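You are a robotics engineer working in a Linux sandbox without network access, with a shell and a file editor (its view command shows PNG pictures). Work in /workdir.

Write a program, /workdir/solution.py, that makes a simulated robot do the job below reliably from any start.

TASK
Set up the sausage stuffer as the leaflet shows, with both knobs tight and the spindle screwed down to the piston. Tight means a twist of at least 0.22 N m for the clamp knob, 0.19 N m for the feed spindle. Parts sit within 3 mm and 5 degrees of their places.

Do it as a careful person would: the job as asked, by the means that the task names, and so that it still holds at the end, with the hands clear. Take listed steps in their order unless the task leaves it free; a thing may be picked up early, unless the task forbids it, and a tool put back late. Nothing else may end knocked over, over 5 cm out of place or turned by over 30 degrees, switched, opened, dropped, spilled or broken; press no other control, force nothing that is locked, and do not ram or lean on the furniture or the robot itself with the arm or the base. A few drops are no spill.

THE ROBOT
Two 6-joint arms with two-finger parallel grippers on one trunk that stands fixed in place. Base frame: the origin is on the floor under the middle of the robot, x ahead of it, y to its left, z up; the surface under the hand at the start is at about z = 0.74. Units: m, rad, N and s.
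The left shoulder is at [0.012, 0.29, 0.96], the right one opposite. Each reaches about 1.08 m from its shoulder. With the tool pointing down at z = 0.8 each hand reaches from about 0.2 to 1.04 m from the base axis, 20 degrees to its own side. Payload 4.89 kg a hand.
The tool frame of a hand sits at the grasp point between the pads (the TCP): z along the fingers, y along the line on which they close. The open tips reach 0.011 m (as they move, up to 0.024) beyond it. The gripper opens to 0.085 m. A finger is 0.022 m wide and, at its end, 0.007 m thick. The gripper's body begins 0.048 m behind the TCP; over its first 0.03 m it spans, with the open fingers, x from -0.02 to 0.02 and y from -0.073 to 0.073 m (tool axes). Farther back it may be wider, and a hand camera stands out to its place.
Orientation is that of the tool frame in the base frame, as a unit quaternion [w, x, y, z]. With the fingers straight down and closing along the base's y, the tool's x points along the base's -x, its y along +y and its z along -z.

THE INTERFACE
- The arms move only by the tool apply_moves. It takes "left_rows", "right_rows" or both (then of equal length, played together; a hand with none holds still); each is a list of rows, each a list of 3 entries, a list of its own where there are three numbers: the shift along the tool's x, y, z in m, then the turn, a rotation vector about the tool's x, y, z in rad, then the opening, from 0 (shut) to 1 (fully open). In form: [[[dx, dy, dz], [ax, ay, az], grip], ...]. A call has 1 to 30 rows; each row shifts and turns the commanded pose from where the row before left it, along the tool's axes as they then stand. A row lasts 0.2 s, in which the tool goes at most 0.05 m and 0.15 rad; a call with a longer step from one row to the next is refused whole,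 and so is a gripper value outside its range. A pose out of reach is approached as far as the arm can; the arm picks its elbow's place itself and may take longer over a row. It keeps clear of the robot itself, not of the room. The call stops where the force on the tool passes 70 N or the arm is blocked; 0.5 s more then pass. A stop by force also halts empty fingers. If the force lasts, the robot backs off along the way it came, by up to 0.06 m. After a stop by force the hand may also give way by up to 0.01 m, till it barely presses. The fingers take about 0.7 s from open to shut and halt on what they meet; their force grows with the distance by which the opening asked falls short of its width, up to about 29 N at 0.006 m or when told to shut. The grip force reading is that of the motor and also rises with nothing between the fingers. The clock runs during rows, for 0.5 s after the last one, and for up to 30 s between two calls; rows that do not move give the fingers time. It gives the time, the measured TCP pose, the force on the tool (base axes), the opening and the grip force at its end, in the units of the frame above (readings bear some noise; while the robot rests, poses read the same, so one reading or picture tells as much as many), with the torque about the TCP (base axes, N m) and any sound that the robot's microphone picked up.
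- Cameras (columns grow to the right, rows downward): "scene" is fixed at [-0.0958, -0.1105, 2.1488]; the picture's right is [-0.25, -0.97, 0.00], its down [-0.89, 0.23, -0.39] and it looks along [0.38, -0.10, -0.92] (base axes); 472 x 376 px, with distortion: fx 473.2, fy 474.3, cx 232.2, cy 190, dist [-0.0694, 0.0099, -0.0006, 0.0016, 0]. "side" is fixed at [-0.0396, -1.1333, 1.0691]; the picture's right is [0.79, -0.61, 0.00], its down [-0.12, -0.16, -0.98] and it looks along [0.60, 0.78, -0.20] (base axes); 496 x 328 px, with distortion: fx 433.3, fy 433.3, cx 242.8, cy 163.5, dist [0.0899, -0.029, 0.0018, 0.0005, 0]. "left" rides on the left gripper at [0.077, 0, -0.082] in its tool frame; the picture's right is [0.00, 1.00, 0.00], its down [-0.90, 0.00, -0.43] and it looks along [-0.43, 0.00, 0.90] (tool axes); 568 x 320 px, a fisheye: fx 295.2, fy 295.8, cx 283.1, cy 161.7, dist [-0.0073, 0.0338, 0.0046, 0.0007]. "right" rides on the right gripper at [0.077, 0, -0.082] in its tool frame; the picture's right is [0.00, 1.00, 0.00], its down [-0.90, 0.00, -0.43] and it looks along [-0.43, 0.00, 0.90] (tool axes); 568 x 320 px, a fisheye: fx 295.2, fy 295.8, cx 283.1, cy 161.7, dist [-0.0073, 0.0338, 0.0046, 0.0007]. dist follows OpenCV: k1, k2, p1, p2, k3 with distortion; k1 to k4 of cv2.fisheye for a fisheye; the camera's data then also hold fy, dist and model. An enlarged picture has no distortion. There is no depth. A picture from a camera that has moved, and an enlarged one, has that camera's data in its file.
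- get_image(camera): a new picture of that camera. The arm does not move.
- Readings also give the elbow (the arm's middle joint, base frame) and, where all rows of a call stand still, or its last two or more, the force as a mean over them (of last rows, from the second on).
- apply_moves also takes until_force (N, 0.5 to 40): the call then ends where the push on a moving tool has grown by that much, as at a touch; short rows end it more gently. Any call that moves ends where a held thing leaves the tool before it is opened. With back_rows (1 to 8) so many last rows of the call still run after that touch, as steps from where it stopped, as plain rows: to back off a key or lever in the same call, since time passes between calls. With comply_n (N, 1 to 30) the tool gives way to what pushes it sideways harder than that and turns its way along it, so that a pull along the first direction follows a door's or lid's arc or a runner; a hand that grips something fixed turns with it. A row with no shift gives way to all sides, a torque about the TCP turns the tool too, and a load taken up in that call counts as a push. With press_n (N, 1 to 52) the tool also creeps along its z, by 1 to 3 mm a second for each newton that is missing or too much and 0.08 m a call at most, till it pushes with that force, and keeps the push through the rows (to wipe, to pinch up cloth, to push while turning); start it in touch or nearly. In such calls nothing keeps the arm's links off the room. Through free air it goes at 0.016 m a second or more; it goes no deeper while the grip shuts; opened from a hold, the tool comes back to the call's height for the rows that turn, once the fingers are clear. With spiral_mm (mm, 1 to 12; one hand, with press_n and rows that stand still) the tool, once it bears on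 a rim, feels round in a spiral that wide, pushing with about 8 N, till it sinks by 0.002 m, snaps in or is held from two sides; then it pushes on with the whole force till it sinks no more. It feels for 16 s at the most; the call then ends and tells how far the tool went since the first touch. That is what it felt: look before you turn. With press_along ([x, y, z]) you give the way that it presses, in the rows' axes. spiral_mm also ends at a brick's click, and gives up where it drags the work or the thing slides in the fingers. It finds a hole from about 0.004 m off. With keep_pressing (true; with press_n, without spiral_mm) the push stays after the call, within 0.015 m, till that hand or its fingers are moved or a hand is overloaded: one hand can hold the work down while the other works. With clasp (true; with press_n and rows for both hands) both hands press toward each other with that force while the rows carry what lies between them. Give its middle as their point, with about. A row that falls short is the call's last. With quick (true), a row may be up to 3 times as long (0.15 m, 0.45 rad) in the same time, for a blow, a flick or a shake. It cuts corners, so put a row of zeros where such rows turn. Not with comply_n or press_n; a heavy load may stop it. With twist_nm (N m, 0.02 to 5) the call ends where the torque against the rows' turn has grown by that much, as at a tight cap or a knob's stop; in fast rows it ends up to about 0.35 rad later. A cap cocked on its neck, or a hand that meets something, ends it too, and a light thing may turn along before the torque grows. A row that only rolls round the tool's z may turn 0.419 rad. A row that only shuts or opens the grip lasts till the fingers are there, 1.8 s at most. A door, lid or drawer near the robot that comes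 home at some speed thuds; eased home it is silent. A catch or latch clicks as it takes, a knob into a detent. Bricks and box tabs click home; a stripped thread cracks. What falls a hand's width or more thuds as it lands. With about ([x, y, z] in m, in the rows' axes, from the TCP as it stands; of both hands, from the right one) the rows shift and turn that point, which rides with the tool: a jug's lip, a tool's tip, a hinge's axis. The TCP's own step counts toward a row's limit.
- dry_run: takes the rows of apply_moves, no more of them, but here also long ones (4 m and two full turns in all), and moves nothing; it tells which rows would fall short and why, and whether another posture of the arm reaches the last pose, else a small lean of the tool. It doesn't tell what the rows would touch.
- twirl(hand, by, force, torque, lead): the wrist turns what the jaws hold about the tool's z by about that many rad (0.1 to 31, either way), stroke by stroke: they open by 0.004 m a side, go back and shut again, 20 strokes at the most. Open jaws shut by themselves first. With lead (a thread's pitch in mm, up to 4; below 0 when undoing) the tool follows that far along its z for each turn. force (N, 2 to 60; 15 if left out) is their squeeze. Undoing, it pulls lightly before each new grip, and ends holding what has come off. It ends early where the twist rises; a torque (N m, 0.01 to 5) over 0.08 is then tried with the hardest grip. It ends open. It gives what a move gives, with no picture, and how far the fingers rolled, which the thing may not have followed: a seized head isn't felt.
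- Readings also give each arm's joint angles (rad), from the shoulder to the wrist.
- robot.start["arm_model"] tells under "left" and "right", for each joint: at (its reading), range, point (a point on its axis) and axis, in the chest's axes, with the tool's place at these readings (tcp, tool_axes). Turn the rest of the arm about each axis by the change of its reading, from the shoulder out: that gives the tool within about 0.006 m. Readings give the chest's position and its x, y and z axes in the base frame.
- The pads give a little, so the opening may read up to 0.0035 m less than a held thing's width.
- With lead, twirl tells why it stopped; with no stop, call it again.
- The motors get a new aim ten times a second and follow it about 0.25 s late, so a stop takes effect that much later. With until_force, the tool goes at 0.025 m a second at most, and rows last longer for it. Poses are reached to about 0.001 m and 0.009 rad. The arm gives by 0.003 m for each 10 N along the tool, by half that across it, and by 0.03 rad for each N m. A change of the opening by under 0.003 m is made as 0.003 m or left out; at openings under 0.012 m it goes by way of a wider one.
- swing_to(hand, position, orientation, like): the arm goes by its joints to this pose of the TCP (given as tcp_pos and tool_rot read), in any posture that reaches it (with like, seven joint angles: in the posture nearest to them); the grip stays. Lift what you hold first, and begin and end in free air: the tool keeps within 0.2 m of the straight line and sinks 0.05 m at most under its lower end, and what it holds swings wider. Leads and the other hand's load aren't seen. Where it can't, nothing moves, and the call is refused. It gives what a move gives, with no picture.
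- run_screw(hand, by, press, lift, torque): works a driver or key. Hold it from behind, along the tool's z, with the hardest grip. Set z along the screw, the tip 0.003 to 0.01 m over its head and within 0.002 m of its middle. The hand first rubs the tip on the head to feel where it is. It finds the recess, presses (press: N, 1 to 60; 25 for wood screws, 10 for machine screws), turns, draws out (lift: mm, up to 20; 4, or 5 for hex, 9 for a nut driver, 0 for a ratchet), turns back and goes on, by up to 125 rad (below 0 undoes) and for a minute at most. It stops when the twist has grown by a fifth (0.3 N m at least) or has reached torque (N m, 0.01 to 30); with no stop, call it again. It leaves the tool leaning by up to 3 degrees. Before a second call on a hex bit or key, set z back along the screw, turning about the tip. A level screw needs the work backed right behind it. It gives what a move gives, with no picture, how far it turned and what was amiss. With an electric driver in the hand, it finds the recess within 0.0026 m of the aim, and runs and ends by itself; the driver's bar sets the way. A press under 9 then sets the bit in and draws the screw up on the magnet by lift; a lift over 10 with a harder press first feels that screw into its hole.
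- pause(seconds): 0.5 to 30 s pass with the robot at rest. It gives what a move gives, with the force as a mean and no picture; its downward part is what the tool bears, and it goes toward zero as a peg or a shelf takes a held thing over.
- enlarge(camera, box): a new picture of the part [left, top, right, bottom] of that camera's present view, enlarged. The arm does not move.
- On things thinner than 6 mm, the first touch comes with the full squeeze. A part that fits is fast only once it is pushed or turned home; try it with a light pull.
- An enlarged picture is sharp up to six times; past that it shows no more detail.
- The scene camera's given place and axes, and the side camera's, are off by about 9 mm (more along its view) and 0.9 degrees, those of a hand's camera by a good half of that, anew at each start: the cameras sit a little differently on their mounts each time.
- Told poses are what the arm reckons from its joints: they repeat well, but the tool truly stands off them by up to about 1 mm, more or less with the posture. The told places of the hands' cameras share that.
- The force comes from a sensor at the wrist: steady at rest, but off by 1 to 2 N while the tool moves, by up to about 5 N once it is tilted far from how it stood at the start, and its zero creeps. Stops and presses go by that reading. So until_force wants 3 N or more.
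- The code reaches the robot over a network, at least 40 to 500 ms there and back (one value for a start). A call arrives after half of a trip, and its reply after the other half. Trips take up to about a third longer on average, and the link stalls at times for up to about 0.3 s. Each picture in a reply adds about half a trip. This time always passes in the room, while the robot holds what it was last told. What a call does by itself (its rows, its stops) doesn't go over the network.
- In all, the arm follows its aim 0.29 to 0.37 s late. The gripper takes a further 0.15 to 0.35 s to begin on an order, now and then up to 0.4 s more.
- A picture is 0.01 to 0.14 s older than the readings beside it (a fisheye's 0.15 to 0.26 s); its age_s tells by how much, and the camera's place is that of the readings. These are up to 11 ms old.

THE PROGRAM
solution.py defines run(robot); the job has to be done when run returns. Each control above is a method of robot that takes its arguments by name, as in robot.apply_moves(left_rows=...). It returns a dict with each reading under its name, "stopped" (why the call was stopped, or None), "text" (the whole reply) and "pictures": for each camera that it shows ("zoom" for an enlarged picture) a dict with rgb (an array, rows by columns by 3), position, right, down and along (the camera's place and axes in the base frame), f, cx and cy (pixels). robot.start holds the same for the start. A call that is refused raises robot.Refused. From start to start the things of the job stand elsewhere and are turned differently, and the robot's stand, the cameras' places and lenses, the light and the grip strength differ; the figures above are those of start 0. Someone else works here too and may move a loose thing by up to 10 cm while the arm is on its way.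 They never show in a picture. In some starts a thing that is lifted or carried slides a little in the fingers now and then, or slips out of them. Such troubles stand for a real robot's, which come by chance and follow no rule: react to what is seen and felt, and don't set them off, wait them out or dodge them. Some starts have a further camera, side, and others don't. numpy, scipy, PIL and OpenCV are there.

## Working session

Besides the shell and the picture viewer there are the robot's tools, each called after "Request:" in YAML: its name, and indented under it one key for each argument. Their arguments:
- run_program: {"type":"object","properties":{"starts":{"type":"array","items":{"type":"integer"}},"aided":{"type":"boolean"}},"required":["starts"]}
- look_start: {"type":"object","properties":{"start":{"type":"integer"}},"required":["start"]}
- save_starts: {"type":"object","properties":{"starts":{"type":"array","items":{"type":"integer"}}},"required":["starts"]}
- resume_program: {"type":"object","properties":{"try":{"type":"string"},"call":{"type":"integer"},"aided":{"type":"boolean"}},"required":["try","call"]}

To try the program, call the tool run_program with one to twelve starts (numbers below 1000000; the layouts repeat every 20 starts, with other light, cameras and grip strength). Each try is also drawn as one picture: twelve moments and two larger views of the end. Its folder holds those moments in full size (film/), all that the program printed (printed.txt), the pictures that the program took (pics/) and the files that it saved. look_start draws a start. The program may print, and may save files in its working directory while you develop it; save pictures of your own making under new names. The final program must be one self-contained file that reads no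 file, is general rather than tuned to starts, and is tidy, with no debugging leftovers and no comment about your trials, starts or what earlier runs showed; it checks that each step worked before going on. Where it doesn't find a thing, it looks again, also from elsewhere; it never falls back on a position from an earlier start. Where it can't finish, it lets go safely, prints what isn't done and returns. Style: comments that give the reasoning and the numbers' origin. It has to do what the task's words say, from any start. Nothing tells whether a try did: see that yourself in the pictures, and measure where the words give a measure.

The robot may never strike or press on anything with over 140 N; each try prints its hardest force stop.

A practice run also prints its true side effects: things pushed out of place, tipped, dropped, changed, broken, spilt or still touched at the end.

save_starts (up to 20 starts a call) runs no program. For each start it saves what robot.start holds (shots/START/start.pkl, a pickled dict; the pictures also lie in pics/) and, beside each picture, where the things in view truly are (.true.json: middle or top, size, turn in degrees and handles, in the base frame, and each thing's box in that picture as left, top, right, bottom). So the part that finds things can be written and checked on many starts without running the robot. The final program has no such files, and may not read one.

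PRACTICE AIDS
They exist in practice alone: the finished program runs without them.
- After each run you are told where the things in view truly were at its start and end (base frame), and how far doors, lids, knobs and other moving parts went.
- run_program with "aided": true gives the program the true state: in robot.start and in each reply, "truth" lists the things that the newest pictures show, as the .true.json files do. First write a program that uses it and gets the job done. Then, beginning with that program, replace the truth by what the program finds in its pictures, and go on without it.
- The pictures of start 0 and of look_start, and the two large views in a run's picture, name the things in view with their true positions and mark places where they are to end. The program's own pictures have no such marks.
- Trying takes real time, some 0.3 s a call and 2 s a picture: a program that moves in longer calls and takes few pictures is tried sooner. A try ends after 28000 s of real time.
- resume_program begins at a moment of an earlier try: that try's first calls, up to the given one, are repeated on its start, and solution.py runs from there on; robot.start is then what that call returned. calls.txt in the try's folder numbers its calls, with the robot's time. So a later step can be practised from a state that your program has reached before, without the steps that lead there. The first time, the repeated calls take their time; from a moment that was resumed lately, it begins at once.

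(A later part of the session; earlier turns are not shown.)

```bash
cd /workdir && cat src/b0_solid.py src/b1_models.py src/c_cam.py src/d_fit.py
```

```text
# ----------------------------------------------------------------------------
# Shapes. Everything is a list of convex solids; the same solids give the
# outlines to fit, tell what hides what, and keep the hands clear of things.
# ----------------------------------------------------------------------------

class Solid:
    """A convex piece. `look` names the contrast at its outline (see CONTRAST); None means it is not fitted."""

    def __init__(self, corners_mm, look=None):
        self.corners = np.array(corners_mm, float) * MM
        self.look = look
        self.planes = np.unique(ConvexHull(self.corners).equations.round(7), axis=0)
        self.middle = self.corners.mean(0)
        self.radius = np.linalg.norm(self.corners - self.middle, axis=1).max()

    def distance(self, points):
        """A lower bound of each point's distance from the solid; negative inside."""
        return (points @ self.planes[:, :3].T + self.planes[:, 3]).max(1)

    def entry(self, eye, points):
        """Where the rays from the eye to the points enter the solid (1 is at the point); inf if they miss it."""
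        height = self.planes[:, :3] @ eye + self.planes[:, 3]
        rate = (points - eye) @ self.planes[:, :3].T
        crossing = -height / np.where(np.abs(rate) < 1e-12, 1e-12, rate)
        near = np.where(rate < 0, crossing, -np.inf).max(1)
        far = np.where(rate >= 0, crossing, np.inf).min(1)
        return np.where((near < far) & (far > 0), near, np.inf)


def placed(shape, T):
    return [Solid(apply(T, solid.corners) / MM, solid.look) for solid in shape]


def box(x, y, z, look=None):
    return Solid(list(itertools.product(x, y, z)), look)


def rings(profile, sides=40, at=(0, 0)):
    """Corners of a body of revolution about z, from (radius, z) pairs."""
    a = np.arange(sides) * 2 * math.pi / sides
    return np.vstack([np.column_stack([at[0] + r * np.cos(a), at[1] + r * np.sin(a), np.full(sides, z)]) for r, z in profile])


def lathe(profile, look=None, sides=40, at=(0, 0)):
    return Solid(rings(profile, sides, at), look)


def disc(radius, z, look, at=(0, 0)):
    """A round mark or a hole's mouth, lying on a face at height z."""
    return lathe([(radius, z), (radius, z + 0.05)], look, at=at)


# The parts' measures (mm) come from enlarged pictures taken from several sides.

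# Frame: origin on the table under the seat's axis, x along the posts, the outlet toward -y.
PLATE_TOP, SEAT_TOP, SHOULDER, STUD_TOP, POST_X = 15, 51, 162, 188, 70
SLOT_Y, SLOT_TOP = -72.1, 50    # middle of the outlet's slot, which is 37.6 x 5.1 mm


def frame_shape():
    bevel = [(0, 1, 1), (1, 0, 1), (1, 1, 0), (0.3, 1, 0.3), (1, 0.3, 0.3), (0.3, 0.3, 1), (0.42, 0.42, 0.42)]
    plate = [(sx * (99.6 - 3.4 * u), -4.95 + sy * (79.6 - 3.4 * v), 9.2 + sz * (5.8 - 3.4 * w))
             for sx, sy, sz in itertools.product((-1, 1), repeat=3) for u, v, w in bevel]
    shape = [Solid(plate, "red"),
             box((32, 92), (-70.1, -50.1), (PLATE_TOP, PLATE_TOP + 0.1), "bright"),     # label
             lathe([(46.5, PLATE_TOP), (46.5, SEAT_TOP - 0.3)]),
             disc(46.85, SEAT_TOP + 0.2, "bright"),
             lathe([(39, SEAT_TOP + 0.4), (39, 57), (36, 59.8)]),                        # spigot inside the barrel
             disc(10.9, 59.9, "dark"),
             box((-24, 24), (-79, -44), (PLATE_TOP, SLOT_TOP))]                          # outlet
    for at in ((POST_X, 0), (-POST_X, 0)):
        shape += [disc(12, 20.8, "bright", at),
                  lathe([(7.8, 21), (7.8, SHOULDER - 0.6)], sides=16, at=at),
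                  disc(8, SHOULDER - 0.3, "white", at),
                  lathe([(3.9, SHOULDER), (3.9, STUD_TOP - 1.5), (2.9, STUD_TOP - 0.5)], "steel", 16, at)]
    return shape


def horn_shape():
    """Origin in the middle of the flange's back, z toward the tip."""
    flange = [(sx * a, sy * b, z) for sx in (-1, 1) for sy in (-1, 1) for a, b in ((18, 15), (15, 18)) for z in (0, 3.6)]
    return [Solid(flange, "white"), lathe([(11.7, 3.6), (8.5, 53)], "white"), lathe([(8.5, 53), (8.05, 112)], "white")]


def spindle_shape(screw):
    """Origin at the screw's tip, z toward the hub, x along the handle."""
    bar = rings([(3.4, 0)], 16)[:, :2]
    return [lathe([(13.5, 84.3), (14.5, 85.3), (14.5, 106), (12.8, 107.8)], "black"), screw,
            *(Solid([(side * x, y, 97.2 + z) for x in (13.5, 50) for y, z in bar], "steel") for side in (-1, 1))]


# From the side the thread mirrors the table and only its core shows. From above its crests make the outline.
SPINDLE_FROM_SIDE = spindle_shape(lathe([(4.6, 0.6), (4.6, 84.3)], "steel", 24))
SPINDLE_FROM_ABOVE = spindle_shape(lathe([(6.8, 3), (6.8, 84.3)], "thread", 24))

# The other parts have their origins in the middle of their undersides.
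SHAPES = {
    "frame": frame_shape(),
    "horn": horn_shape(),
    "spindle": SPINDLE_FROM_SIDE,
    "barrel": [lathe([(42.5, 0), (42.5, 99.5)]), disc(43, 99.9, "white"), disc(40.85, 100, "red")],
    # Of the piston only the land above its blue sealing ring has a plain outline.
    "piston": [lathe([(39, 9.9), (39, 15), (38, 16)], "white"), lathe([(37, 0), (39, 2), (39, 9.4)]),
               lathe([(13, 16), (13, 31), (12, 32)])],
    "bridge": [box((-88, 88), (-17, 17), (0.3, 13.7), "red"), disc(14.1, 14.3, "brass"), disc(7.45, 14.5, "bore"),
               disc(4.75, 13.8, "hole", (POST_X, 0)), disc(4.75, 13.8, "hole", (-POST_X, 0))],
    "knob": [lathe([(17.05, 7.7), (17.05, 20)], "black", 8), lathe([(9, 0), (9, 7.7)], sides=16)],
    "board": [box((-110, 110), (-45, 45), (0, 8), "blue"), lathe([(16, 8), (16, 38)], sides=16, at=(85, 0))],
    # In the frame's axes: the horn in its slot, the fingers on it, and their links above.
    "horn space": [box((-14, 14), (-186, -85), (22, 100)), box((-32, 32), (-135, -95), (20, 100)),
                   box((-62, 62), (-140, -85), (60, 100))],
    "leaflet": [Solid([(x, y, z) for y in (-210, 210) for x, z in ((0, 0), (125, 265), (193, 0))])],
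}


def fingertips(gap):
    """How far the tips reach beyond the TCP: 24 mm when shut and 11 mm when open, on the arc of 57 mm links."""
    return -0.033 + math.sqrt(0.057 ** 2 - (gap / 2 - 0.006) ** 2)


def hand_boxes(gap):
    """The gripper as boxes in the tool's axes (mm): pad, carrier and links of each finger, then body and camera."""
    tip, half = fingertips(gap) / MM, gap / 2 / MM
    boxes = []
    for side in (-1, 1):
        boxes += [((-11, 11), (side * half, side * (half + 7)), (tip - 10, tip)),
                  ((-11, 11), (side * half, side * (half + 12)), (tip - 38, tip - 9)),
                  ((-19, 19), (side * min(half, 20), side * min(half + 42, 73)), (-78, tip - 38))]
    return boxes + [((-38, 38), (-45, 45), (-145, -72)), ((38, 104), (-22, 22), (-135, -76))]


# ----------------------------------------------------------------------------
# Pictures
# ----------------------------------------------------------------------------

def camera_pose(picture):
    return frame_from(picture["position"], picture["along"], picture["right"])


def lens_pixels(picture, rays):
    """Pixels of rays (camera axes) in a plain picture, through its lens's distortion."""
    x, y, z = np.asarray(rays, float).T
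    k = picture["dist"]
    if picture["model"] == "fisheye":
        r = np.maximum(np.hypot(x, y), 1e-9)
        a = np.arctan2(r, z)
        scale = a * (1 + k[0] * a ** 2 + k[1] * a ** 4 + k[2] * a ** 6 + k[3] * a ** 8) / r
        u, v = x * scale, y * scale
    else:
        x, y = x / z, y / z
        r2 = x * x + y * y
        scale = 1 + k[0] * r2 + k[1] * r2 ** 2 + k[4] * r2 ** 3
        u = x * scale + 2 * k[2] * x * y + k[3] * (r2 + 2 * x * x)
        v = y * scale + k[2] * (r2 + 2 * y * y) + 2 * k[3] * x * y
    return np.column_stack([picture["f"] * u + picture["cx"], picture["fy"] * v + picture["cy"]])


# Colours are taken relative to the table's, which undoes each camera's cast. The blue-grey table then reads
# (1, 1, 1) times its shading, and log(red / blue) is 0 on it and 0.18 on anything white, black or steel.

def warmth(r, g, b):
    return np.log((r + 0.05) / (b + 0.05))


def ramp(value, low, high):
    return np.clip((value - low) / (high - low), 0, 1)


# For each look, the quantities that are higher inside a piece than around it, scaled to about grey levels.
# Any one of them may show the edge: black plastic, for one, shines as bright as the table in glancing light.
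CONTRAST = {
    "red": lambda r, g, b: [140 * (r - g)],
    "white": lambda r, g, b: [140 * g, 300 * (r - b)],
    "bright": lambda r, g, b: [140 * g],
    "dark": lambda r, g, b: [-140 * g],
    "black": lambda r, g, b: [-50 * (r + g + b), 25 * ramp(warmth(r, g, b), 0, 0.2)],
    "steel": lambda r, g, b: [45 * ramp(warmth(r, g, b), -0.02, 0.18)],
    "thread": lambda r, g, b: [60 * ramp(b, 0.35, 0.75), -45 * ramp(warmth(r, g, b), 0.3, 0.7)],
    "brass": lambda r, g, b: [140 * (g - b)],
    "bore": lambda r, g, b: [140 * (b - g)],
    "hole": lambda r, g, b: [140 * (0.5 * g - r)],
    "blue": lambda r, g, b: [140 * (b - r)],
}


class View:
    """An enlarged (pinhole) picture. `fix` leads from the camera's told pose to its true one."""

    def __init__(self, picture, told=None, fix=np.eye(4), hiders=(), table_colour=(1.0, 1.0, 1.0)):
        self.rgb = cv2.GaussianBlur(picture["rgb"].astype(np.float32), (0, 0), 0.8) / np.float32(table_colour)
        self.f, self.centre = picture["f"], np.array([picture["cx"], picture["cy"]])
        self.size = np.array(self.rgb.shape[1::-1])
        self.told, self.fix = camera_pose(picture) if told is None else told, fix
        self.hiders = list(hiders)

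    @property
    def T(self):
        return self.told @ self.fix

    def pixels(self, rays):
        return self.f * rays[:, :2] / np.maximum(rays[:, 2:], 1e-3) + self.centre

    def project(self, points):
        return self.pixels(apply(inv(self.T), points))

    def holds(self, pixels, margin=0):
        return ((pixels >= margin) & (pixels <= self.size - 1 - margin)).all(-1)

    def footprint(self, z):
        """Where the picture's corners lie on a level plane, up to 0.55 m from under the camera."""
        corners = np.array([[u, v] for u in (0, self.size[0]) for v in (0, self.size[1])])
        rays = np.column_stack([(corners - self.centre) / self.f, np.ones(4)]) @ self.T[:3, :3].T
        return self.T[:2, 3] + np.clip(rays[:, :2] * (self.T[2, 3] - z) / np.maximum(-rays[:, 2:], 0.05), -0.55, 0.55)

    def colours(self, pixels):
        x, y = np.moveaxis(np.atleast_3d(pixels).astype(np.float32), -1, 0)
        return cv2.remap(self.rgb, x, y, cv2.INTER_LINEAR, borderMode=cv2.BORDER_REPLICATE)

    def open_pixels(self):
        """False where the hiders (the camera's own fingers) are in the way, with 15 px to spare."""
        u, v = np.meshgrid(*(np.linspace(0, n - 1, n // 8) for n in self.size))
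        rays = np.column_stack([(np.column_stack([u.ravel(), v.ravel()]) - self.centre) / self.f, np.ones(u.size)])
        free = np.ones(u.size, bool)
        for shape, place in self.hiders:
            there = apply(inv(place) @ self.T, np.vstack([np.zeros(3), rays]))
            for solid in shape:
                free &= np.isinf(solid.entry(there[0], there[1:]))
        free = cv2.erode(free.reshape(u.shape).astype(np.uint8), np.ones((5, 5), np.uint8))
        return cv2.resize(free, tuple(self.size), interpolation=cv2.INTER_NEAREST)

    def outline(self, shape, T, spacing=5.0):
        """Visible outline points of a shape at T: in its own axes, their outward normals, their solids' numbers."""
        to_camera = inv(self.T) @ T
        points, normals, owners = [np.zeros((0, 3))], [np.zeros((0, 2))], [np.zeros(0, int)]
        for number, solid in enumerate(shape):
            rays = apply(to_camera, solid.corners)
            if solid.look is None or rays[:, 2].min() < 0.02:
                continue
            flat = self.pixels(rays)
            loop = cv2.convexHull(flat.astype(np.float32), returnPoints=False).ravel()
            sides = flat[np.roll(loop, -1)] - flat[loop]
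            lengths = np.linalg.norm(sides, axis=1)
            ends = np.cumsum(lengths)
            count = int(np.clip(ends[-1] / spacing, 16, 400))
            along = (np.arange(count) + 0.5) * ends[-1] / count
            k = np.searchsorted(ends, along)
            back = ((ends[k] - along) / lengths[k])[:, None]
            points.append(solid.corners[loop[k]] * back + solid.corners[np.roll(loop, -1)[k]] * (1 - back))
            normals.append(unit(sides[k][:, ::-1] * (1, -1)))
            owners.append(np.full(count, number))
        points, normals, owners = np.vstack(points), np.vstack(normals), np.concatenate(owners)
        seen = self.holds(self.pixels(apply(to_camera, points)), 3)
        points, normals, owners = points[seen], normals[seen], owners[seen]

        # A point is left out behind any solid, and in front of one that looks the same.
        eye = inv(to_camera)[:3, 3]
        seen = np.ones(len(points), bool)
        looks = np.array([str(solid.look) for solid in shape])[owners]
        limit = 1 - 0.7 * MM / np.linalg.norm(points - eye, axis=1)
        for number, solid in enumerate(shape):
            entry = solid.entry(eye, points)
            seen &= (owners == number) | ((entry > limit) & ((looks != solid.look) | np.isinf(entry)))
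        for other, place in self.hiders:
            there = apply(inv(place) @ T, np.vstack([eye, points]))
            for solid in other:
                seen &= solid.entry(there[0], there[1:]) > limit
        return points[seen], normals[seen], owners[seen]

    def edges(self, shape, T, reach):
        """Looks up to `reach` m to both sides of the outline for each piece's kind of edge.

        Returns the outline's points, normals and owners, the edge's offset along the normal (px) and its strength.
        """
        points, normals, owners = self.outline(shape, T)
        if len(points) == 0:
            return points, normals, owners, np.zeros(0), np.zeros(0)
        rays = apply(inv(self.T) @ T, points)
        reach = max(2.5, reach * self.f / np.median(rays[:, 2]))
        steps = np.arange(-math.ceil(reach) - 2, math.ceil(reach) + 3)
        across = self.pixels(rays)[:, None] + steps[:, None] * normals[:, None]
        tangents = normals[:, None, ::-1] * (1, -1)
        colours = sum(self.colours(across + k * tangents) for k in (-1.5, 0, 1.5)) / 3
        fall, steps = np.zeros((len(points), len(steps) - 2)), steps[1:-1]
        for number in np.unique(owners):
            profiles = np.array(CONTRAST[shape[number].look](*np.moveaxis(colours[owners == number], -1, 0)))
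            fall[owners == number] = (profiles[..., :-2] - profiles[..., 2:]).max(0)
        peaks = (fall[:, 1:-1] >= fall[:, :-2]) & (fall[:, 1:-1] >= fall[:, 2:])
        merit = np.sqrt(np.maximum(fall[:, 1:-1], 0)) * peaks * np.exp(-0.5 * (steps[1:-1] / reach) ** 2)
        rows, best = np.arange(len(points)), merit.argmax(1) + 1
        before, top, after = (fall[rows, best + k] for k in (-1, 0, 1))
        offsets = steps[best] + np.clip(0.5 * (after - before) / np.maximum(2 * top - before - after, 1e-6), -0.5, 0.5)
        return points, normals, owners, offsets, np.where(merit.max(1) > 0, top, 0.0)


def twist(values):
    return pose(values[:3]) @ turn(values[3:])


def fit(shape, T, views, freedom, reach, camera_freedom=None):
    """Moves a shape from T until its outline lies on the pictures' edges.

    `freedom` is the spread allowed along and about the shape's own axes. With `camera_freedom`, the views' common
    camera correction is fitted too. Returns the pose and the share of the outline that found its edge.
    """
    first, first_fix = T, views[0].fix
    spread = np.r_[freedom, camera_freedom] if camera_freedom is not None else np.array(freedom, float)
    for stage in np.r_[reach * 0.72 ** np.arange(max(0, math.log(0.8 * MM / reach, 0.72))), [0.8 * MM] * 3]:
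        rows, offsets, weights, scales = [], [], [], []
        for view in views:
            points, normals, _, offset, strength = view.edges(shape, T, stage)
            to_camera = inv(view.T) @ T
            rays = apply(to_camera, points)
            slope = view.f / rays[:, 2:] * np.column_stack([normals, -(normals * rays[:, :2]).sum(1) / rays[:, 2]])
            own = slope @ to_camera[:3, :3]
            rows.append(np.hstack([own, np.cross(points, own), -slope, -np.cross(rays, slope)])[:, :len(spread)])
            offsets.append(offset)
            weights.append(np.clip((strength - 4) / 12, 0, 1))
            scales.append(np.maximum(0.7, 0.35 * stage * view.f / rays[:, 2]))
        J, offset, weight, scale = np.vstack(rows), *map(np.concatenate, (offsets, weights, scales))
        if weight.sum() < 10:
            return T, 0.0
        drift = np.concatenate([np.r_[D[:3, 3], rotvec(D)] for D in (inv(first) @ T, inv(first_fix) @ views[0].fix)])
        step = np.zeros(len(spread))
        for _ in range(4):
            # Neighbouring points err together, so each counts as good to only three times the robust scale.
            w = weight / (1 + ((offset - J @ step) / scale) ** 2) / (3 * scale) ** 2
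            step = np.linalg.solve(J.T @ (J * w[:, None]) + np.diag(spread ** -2.0),
                                   J.T @ (w * offset) - drift[:len(spread)] / spread ** 2)
        T = T @ twist(step[:6])
        if camera_freedom is not None:
            fix = views[0].fix @ twist(step[6:])
            for view in views:
                view.fix = fix
    return T, float(np.mean((weight > 0.3) & (np.abs(offset - J @ step) < 2 * scale)))
```

```bash
cd /workdir && cat src/e_find.py dev/tools.py
```

```text
# ----------------------------------------------------------------------------
# Finding things: colour templates on a top view give candidates, and the
# outline fit confirms and refines them.
# ----------------------------------------------------------------------------

TABLE_Z = 0.74          # from the task's description


def lying(height, dip):
    """Rest pose of a long part whose z points along +x and down by `dip`, with its own x level."""
    return frame_from((0, 0, height), (math.cos(dip), 0, -math.sin(dip)), EY)


FLAT = (0.01, 0.01, 0.003, 0.003, 0.003, 0.2)       # stands flat on the table
ROUND = (0.01, 0.01, 0.003, 0.003, 0.003, 1e-4)     # the same, with no turn to be seen
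LOOSE = (0.008, 0.008, 0.008, 0.15, 0.15, 0.2)      # may lean on the drying board

# name: rest pose, height of its outline (m), turn after which its template repeats (degrees),
# colour of its surroundings, freedom in the fit
SEARCH = {
    "frame": (np.eye(4), 0.015, 180, "not red", FLAT),
    "barrel": (np.eye(4), 0.100, 0, "not red", ROUND),
    "bridge": (np.eye(4), 0.010, 180, "not red", FLAT),
    "piston": (np.eye(4), 0.012, 0, "ground", ROUND),
    "horn": (lying(0.020, 5 * DEG), 0.016, 360, "ground", LOOSE),
    "spindle": (lying(0.007, -6 * DEG), 0.014, 360, "ground", LOOSE),
    "knob": (np.eye(4), 0.014, 0, "ground", FLAT),
    "board": (np.eye(4), 0.006, 180, "not blue", FLAT),
}


# Plainer shapes for two templates. Of the frame only the plate's border counts, since what stands on it shows
# elsewhere from every viewpoint; of the barrel only the meat, which also colours the inner wall.
TEMPLATES = {"frame": [box((-99, 99), (-84, 74), (0, 15), "red"), lathe([(60, 0), (60, 16)])],
             "barrel": [lathe([(43, 0), (43, 99)]), disc(40, 100, "red")]}


def colour_maps(rgb):
    """How well each pixel (0 to 1) agrees with each look."""
    r, g, b = np.moveaxis(rgb, -1, 0)
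    warm = warmth(r, g, b)
    red = ramp(np.log((r + 0.05) / (g + 0.05)), 0.25, 0.5)
    brass = ramp(np.log((g + 0.05) / (b + 0.05)), 0.4, 0.7)
    blue = ramp(-warm, 0.15, 0.3)
    ground = 1 - ramp(warm, 0.06, 0.12)
    neutral = (1 - ground) * (1 - red) * (1 - brass)
    return {"red": red, "not red": 1 - red, "blue": blue, "not blue": 1 - blue, "brass": brass,
            "ground": ground, "table": ground * (1 - blue), "steel": neutral, "bright": 1 - red,
            "white": neutral * ramp(g, 0.7, 1.0), "black": neutral * (1 - ramp(g, 0.8, 1.2))}


class TopView:
    """The colour maps of some pictures on a level plane, `cell` m to the pixel; rows run along y, columns along x."""

    def __init__(self, views, z, cell):
        spots = np.vstack([view.footprint(z) for view in views])
        self.corner, self.cell = spots.min(0), cell
        x, y = np.meshgrid(*(np.arange(low, high, cell) for low, high in zip(spots.min(0), spots.max(0))))
        sums, count = {}, np.zeros(x.shape, np.float32)
        for view in views:
            pixels = view.project(np.column_stack([x.ravel(), y.ravel(), np.full(x.size, z)])).reshape(*x.shape, 2)
            known = cv2.remap(view.open_pixels(), *np.moveaxis(pixels.astype(np.float32), -1, 0), cv2.INTER_NEAREST)
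            count += known
            for look, values in colour_maps(view.colours(pixels)).items():
                sums[look] = sums.get(look, 0) + values * known
        # What no picture shows counts neither for nor against a match.
        self.maps = {look: np.where(count > 0, total / np.maximum(count, 1), np.float32(0.45)) for look, total in sums.items()}

    def template(self, shape, T, around):
        """Masks by look for a shape seen from above; with `around`, also one for a band 6 to 14 mm outside it."""
        size = 2 * int(max(np.linalg.norm(apply(T, solid.corners)[:, :2], axis=1).max() for solid in shape) / self.cell) + 19
        fine = self.cell / 3
        labels = np.zeros((3 * size, 3 * size), np.uint8)
        looks = [None] + sorted({solid.look for solid in shape if solid.look in self.maps})
        for solid in sorted(shape, key=lambda s: apply(T, s.corners)[:, 2].max()):
            flat = np.int32(np.round(apply(T, solid.corners)[:, :2] / fine) + 3 * size // 2)
            cv2.fillConvexPoly(labels, cv2.convexHull(flat), 1 + (looks.index(solid.look) if solid.look in looks else 0))
        masks = [(look, labels == 1 + k) for k, look in enumerate(looks) if look]
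        if around:
            away = cv2.distanceTransform(np.uint8(labels == 0), cv2.DIST_L2, 3) * fine
            masks.append((around, (away > 0.006) & (away < 0.014)))
        # Cells on a mask's border count little, since the shape's tilt and the viewpoint shift it.
        masks = [(look, cv2.resize(np.float32(mask), (size, size), interpolation=cv2.INTER_AREA) ** 4) for look, mask in masks]
        return [(look, mask / mask.sum()) for look, mask in masks]

    def matches(self, shape, rest, yaws, around, count):
        """The best few (score, x and y, yaw), at least 3 cm apart. The mask that agrees least gives the score."""
        scores = [np.min([cv2.filter2D(self.maps[look], -1, mask, borderType=cv2.BORDER_CONSTANT)
                          for look, mask in self.template(shape, turn(EZ * yaw) @ rest, around)], axis=0) for yaw in yaws]
        best, which, found = np.max(scores, axis=0), np.argmax(scores, axis=0), []
        for _ in range(count):
            row, column = np.unravel_index(best.argmax(), best.shape)
            found.append((best[row, column], self.corner + self.cell * np.array([column, row]), yaws[which[row, column]]))
            cv2.circle(best, (int(column), int(row)), int(0.03 / self.cell), 0, -1)
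        return found


def variants(name, T):
    """Poses that look alike in a template, and so all have to be tried in the fit."""
    if name in ("frame", "board"):
        return [T, T @ turn(EZ * math.pi)]
    if name == "knob":
        return [T @ turn(EZ * a * DEG) for a in (0, 15, 30)]
    if name == "horn":
        return [T @ turn(EZ * a * DEG) for a in (0, -20, 20, 45)]
    if name == "spindle":
        return [T @ turn(EZ * a * DEG) for a in (-12, 12)]
    return [T]


def best_fit(name, guesses, views, freedom, reach):
    return max((fit(SHAPES[name], T, views, freedom, reach) for T in guesses), key=lambda result: result[1])


def find(name, view, table_z):
    """All (quality, pose) of things of this name in the picture, the best first."""
    rest, height, period, around, freedom = SEARCH[name]
    top = TopView([view], table_z + height, 0.004 if name in ("frame", "board") else 0.002)
    yaws = np.arange(0, max(period, 1), 10) * DEG
    found = []
    for score, spot, yaw in top.matches(TEMPLATES.get(name, SHAPES[name]), rest, yaws, around, 4 if name == "knob" else 2):
        if score > 0.5:
            T, share = best_fit(name, variants(name, upright((*spot, table_z), yaw) @ rest), [view], freedom, 0.007)
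            found.append((score * share, T))
    return sorted((item for item in found if item[0] > 0.3), key=lambda item: -item[0])


def find_leaflet(views, table_z):
    """(quality, pose) of the leaflet, by its lower edge: 0.42 m of white with table before it and beside it."""
    edge = [box((3, 11), (-205, 205), (0, 1), "steel"), box((-26, -6), (-210, 210), (0, 1), "ground"),
            *(box((-10, 4), (side * 222, side * 240), (0, 1), "table") for side in (-1, 1))]
    score, spot, yaw = TopView(views, table_z, 0.004).matches(edge, np.eye(4), np.arange(-45, 46, 2.5) * DEG, None, 1)[0]
    return score, upright((*spot, table_z), yaw)
import sys,glob,pickle,json,os
_src=''.join(open(f).read() for f in sorted(glob.glob('/workdir/src/*.py')))
open('/tmp/lib.py','w').write(_src)
exec(compile(_src,'/tmp/lib.py','exec'))
from PIL import Image, ImageDraw
from scipy.optimize import least_squares
np.set_printoptions(precision=3,suppress=True,linewidth=170)
def overlay(view,items,reach=0.001,zoom=1,label=''):
    im=np.clip(view.rgb*([115,135,150] if view.rgb.max()<20 else 1),0,255).astype(np.uint8).copy()
    if zoom!=1: im=cv2.resize(im,None,fx=zoom,fy=zoom,interpolation=cv2.INTER_CUBIC)
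    for shape,T in items:
        p,n,o,off,st=view.edges(shape,T,reach)
        if len(p)==0: continue
        for q,a,s in zip(view.project(apply(T,p)),off,st):
            c=(0,255,0) if s>8 and abs(a)<1.5 else (255,0,255)
            cv2.circle(im,tuple(int(round(((x+0.5)*zoom-0.5)*8)) for x in q),8,c,-1,cv2.LINE_AA,3)
    cv2.putText(im,str(label),(3,18),0,0.6,(255,255,0),2)
    return im
def sheet(ims,out='/tmp/a.png',cols=3,s=None):
    ims=[Image.fromarray(i) for i in ims]
    if s: ims=[i.resize((s,int(s*i.height/i.width)),Image.LANCZOS) for i in ims]
    w=max(i.width for i in ims);h=max(i.height for i in ims)
    W=Image.new('RGB',(w*min(cols,len(ims)),h*((len(ims)+cols-1)//cols)))
    for k,i in enumerate(ims): W.paste(i,((k%cols)*w,(k//cols)*h))
    W.save(out)
def ortho(view,T,x,y,res):
    xs=np.arange(x[0],x[1],res); ys=np.arange(y[1],y[0],-res)
    X,Y=np.meshgrid(xs,ys); P=apply(T,np.stack([X,Y,X*0],-1).reshape(-1,3)*MM)
    im=np.clip(view.colours(view.project(P).reshape(len(ys),len(xs),2)),0,255).astype(np.uint8)
    return im
def fitdims(make,dims,free,poses,groups,reach=(3,2,1.2,0.8,0.8),posefree=(1,1,1,0,0,1),cams=None):
    """groups: list of (pose index, view). cams: list of lists of views sharing a fix."""
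    dims=dict(dims); poses=list(poses); pf=np.array(posefree,bool); cams=cams or []
    for rc in reach:
        shape=make(**dims); obs=[]
        for pi,v in groups:
            p,n,o,off,st=v.edges(shape,poses[pi],rc*MM); k=st>8
            obs.append((pi,v,o[k],v.project(apply(poses[pi],p[k]))+n[k]*off[k,None]))
        fx0=[c[0].fix for c in cams]; cache={}
        def unpack(x):
            d=dict(dims); d.update({k:dims[k]+x[i] for i,k in enumerate(free)}); i=len(free); P=[]
            for T in poses:
                t=np.zeros(6); t[pf]=x[i:i+pf.sum()]; i+=pf.sum(); P.append(T@twist(t*[MM,MM,MM,.01,.01,.01]))
            for c,f0 in zip(cams,fx0):
                f=f0@twist(x[i:i+6]*[MM,MM,MM,.003,.003,.003]); i+=6
                for v in c: v.fix=f
            return d,P
        def res(x):
            d,P=unpack(x); key=tuple(d.values())
            if key not in cache: cache[key]=make(**d)
            sh=cache[key]; out=[]
            for pi,v,o,t in obs:
                for j in np.unique(o):
                    fl=v.project(apply(P[pi],sh[j].corners)); lp=fl[cv2.convexHull(fl.astype(np.float32),returnPoints=False).ravel()]
                    sd=np.roll(lp,-1,0)-lp; ok=np.linalg.norm(sd,axis=1)>0.05; nn=unit(sd[ok][:,::-1]*(1,-1))
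                    out.append((t[o==j]@nn.T-(lp[ok]*nn).sum(1)).max(1))
            return np.r_[np.concatenate(out),x*0.02]
        n=len(free)+pf.sum()*len(poses)+6*len(cams)
        def jac(x):
            r0=res(x); return np.column_stack([(res(x+0.05*e)-r0)/0.05 for e in np.eye(n)])
        r=least_squares(res,np.zeros(n),jac,loss='cauchy',f_scale=max(0.5,rc*0.6),max_nfev=4)
        dims,poses=unpack(r.x)
    print('median res',np.median(np.abs(r.fun)),'n',len(r.fun)); print({k:round(float(v),2) for k,v in dims.items()})
    return dims,poses
def show(T): return np.r_[T[:3,3]*1000,rotvec(T)/DEG]

def tablecol(pics):
    X,Y=np.meshgrid(np.linspace(.45,.95,50),np.linspace(-.55,.45,100)); P=np.stack([X,Y,X*0+.74],-1).reshape(-1,3); c=[]
    for v in map(View,pics):
        px=v.project(P); px=px[v.holds(px)]; c.append(v.colours(px[None])[0])
    return np.median(np.vstack(c),0)
def truepose(t):
    return np.array(t['centre'])
KINDS=("frame", "board", "barrel", "bridge", "piston", "horn", "spindle", "knob", "knob", "leaflet")
def metas(run):
    d=sorted(glob.glob(f'/workdir/runs/{run}*'))[-1]; out={}; files={}
    for f in sorted(glob.glob(d+'/pics/*zoom.json')):
        j=json.load(open(f)); files.setdefault((tuple(np.round(j['position'],4)),round(j['cx'],1),round(j['cy'],1)),[]).append(f)
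    with open(d+'/views.pkl','rb') as f:
        while True:
            try: m=pickle.load(f)
            except EOFError: break
            l=files.get(m['key'],[]); m['file']=l.pop(0) if l else None; out[m['n']]=m
    return out
def loadview(m):
    d=json.load(open(m['file'])); d['rgb']=np.array(Image.open(m['file'][:-4]+'png').convert('RGB'))
    return View(d,m['told'],m['fix'],[(hand_shape(round(m['gap']/MM))[0],m['T'])],m['tc'])
```

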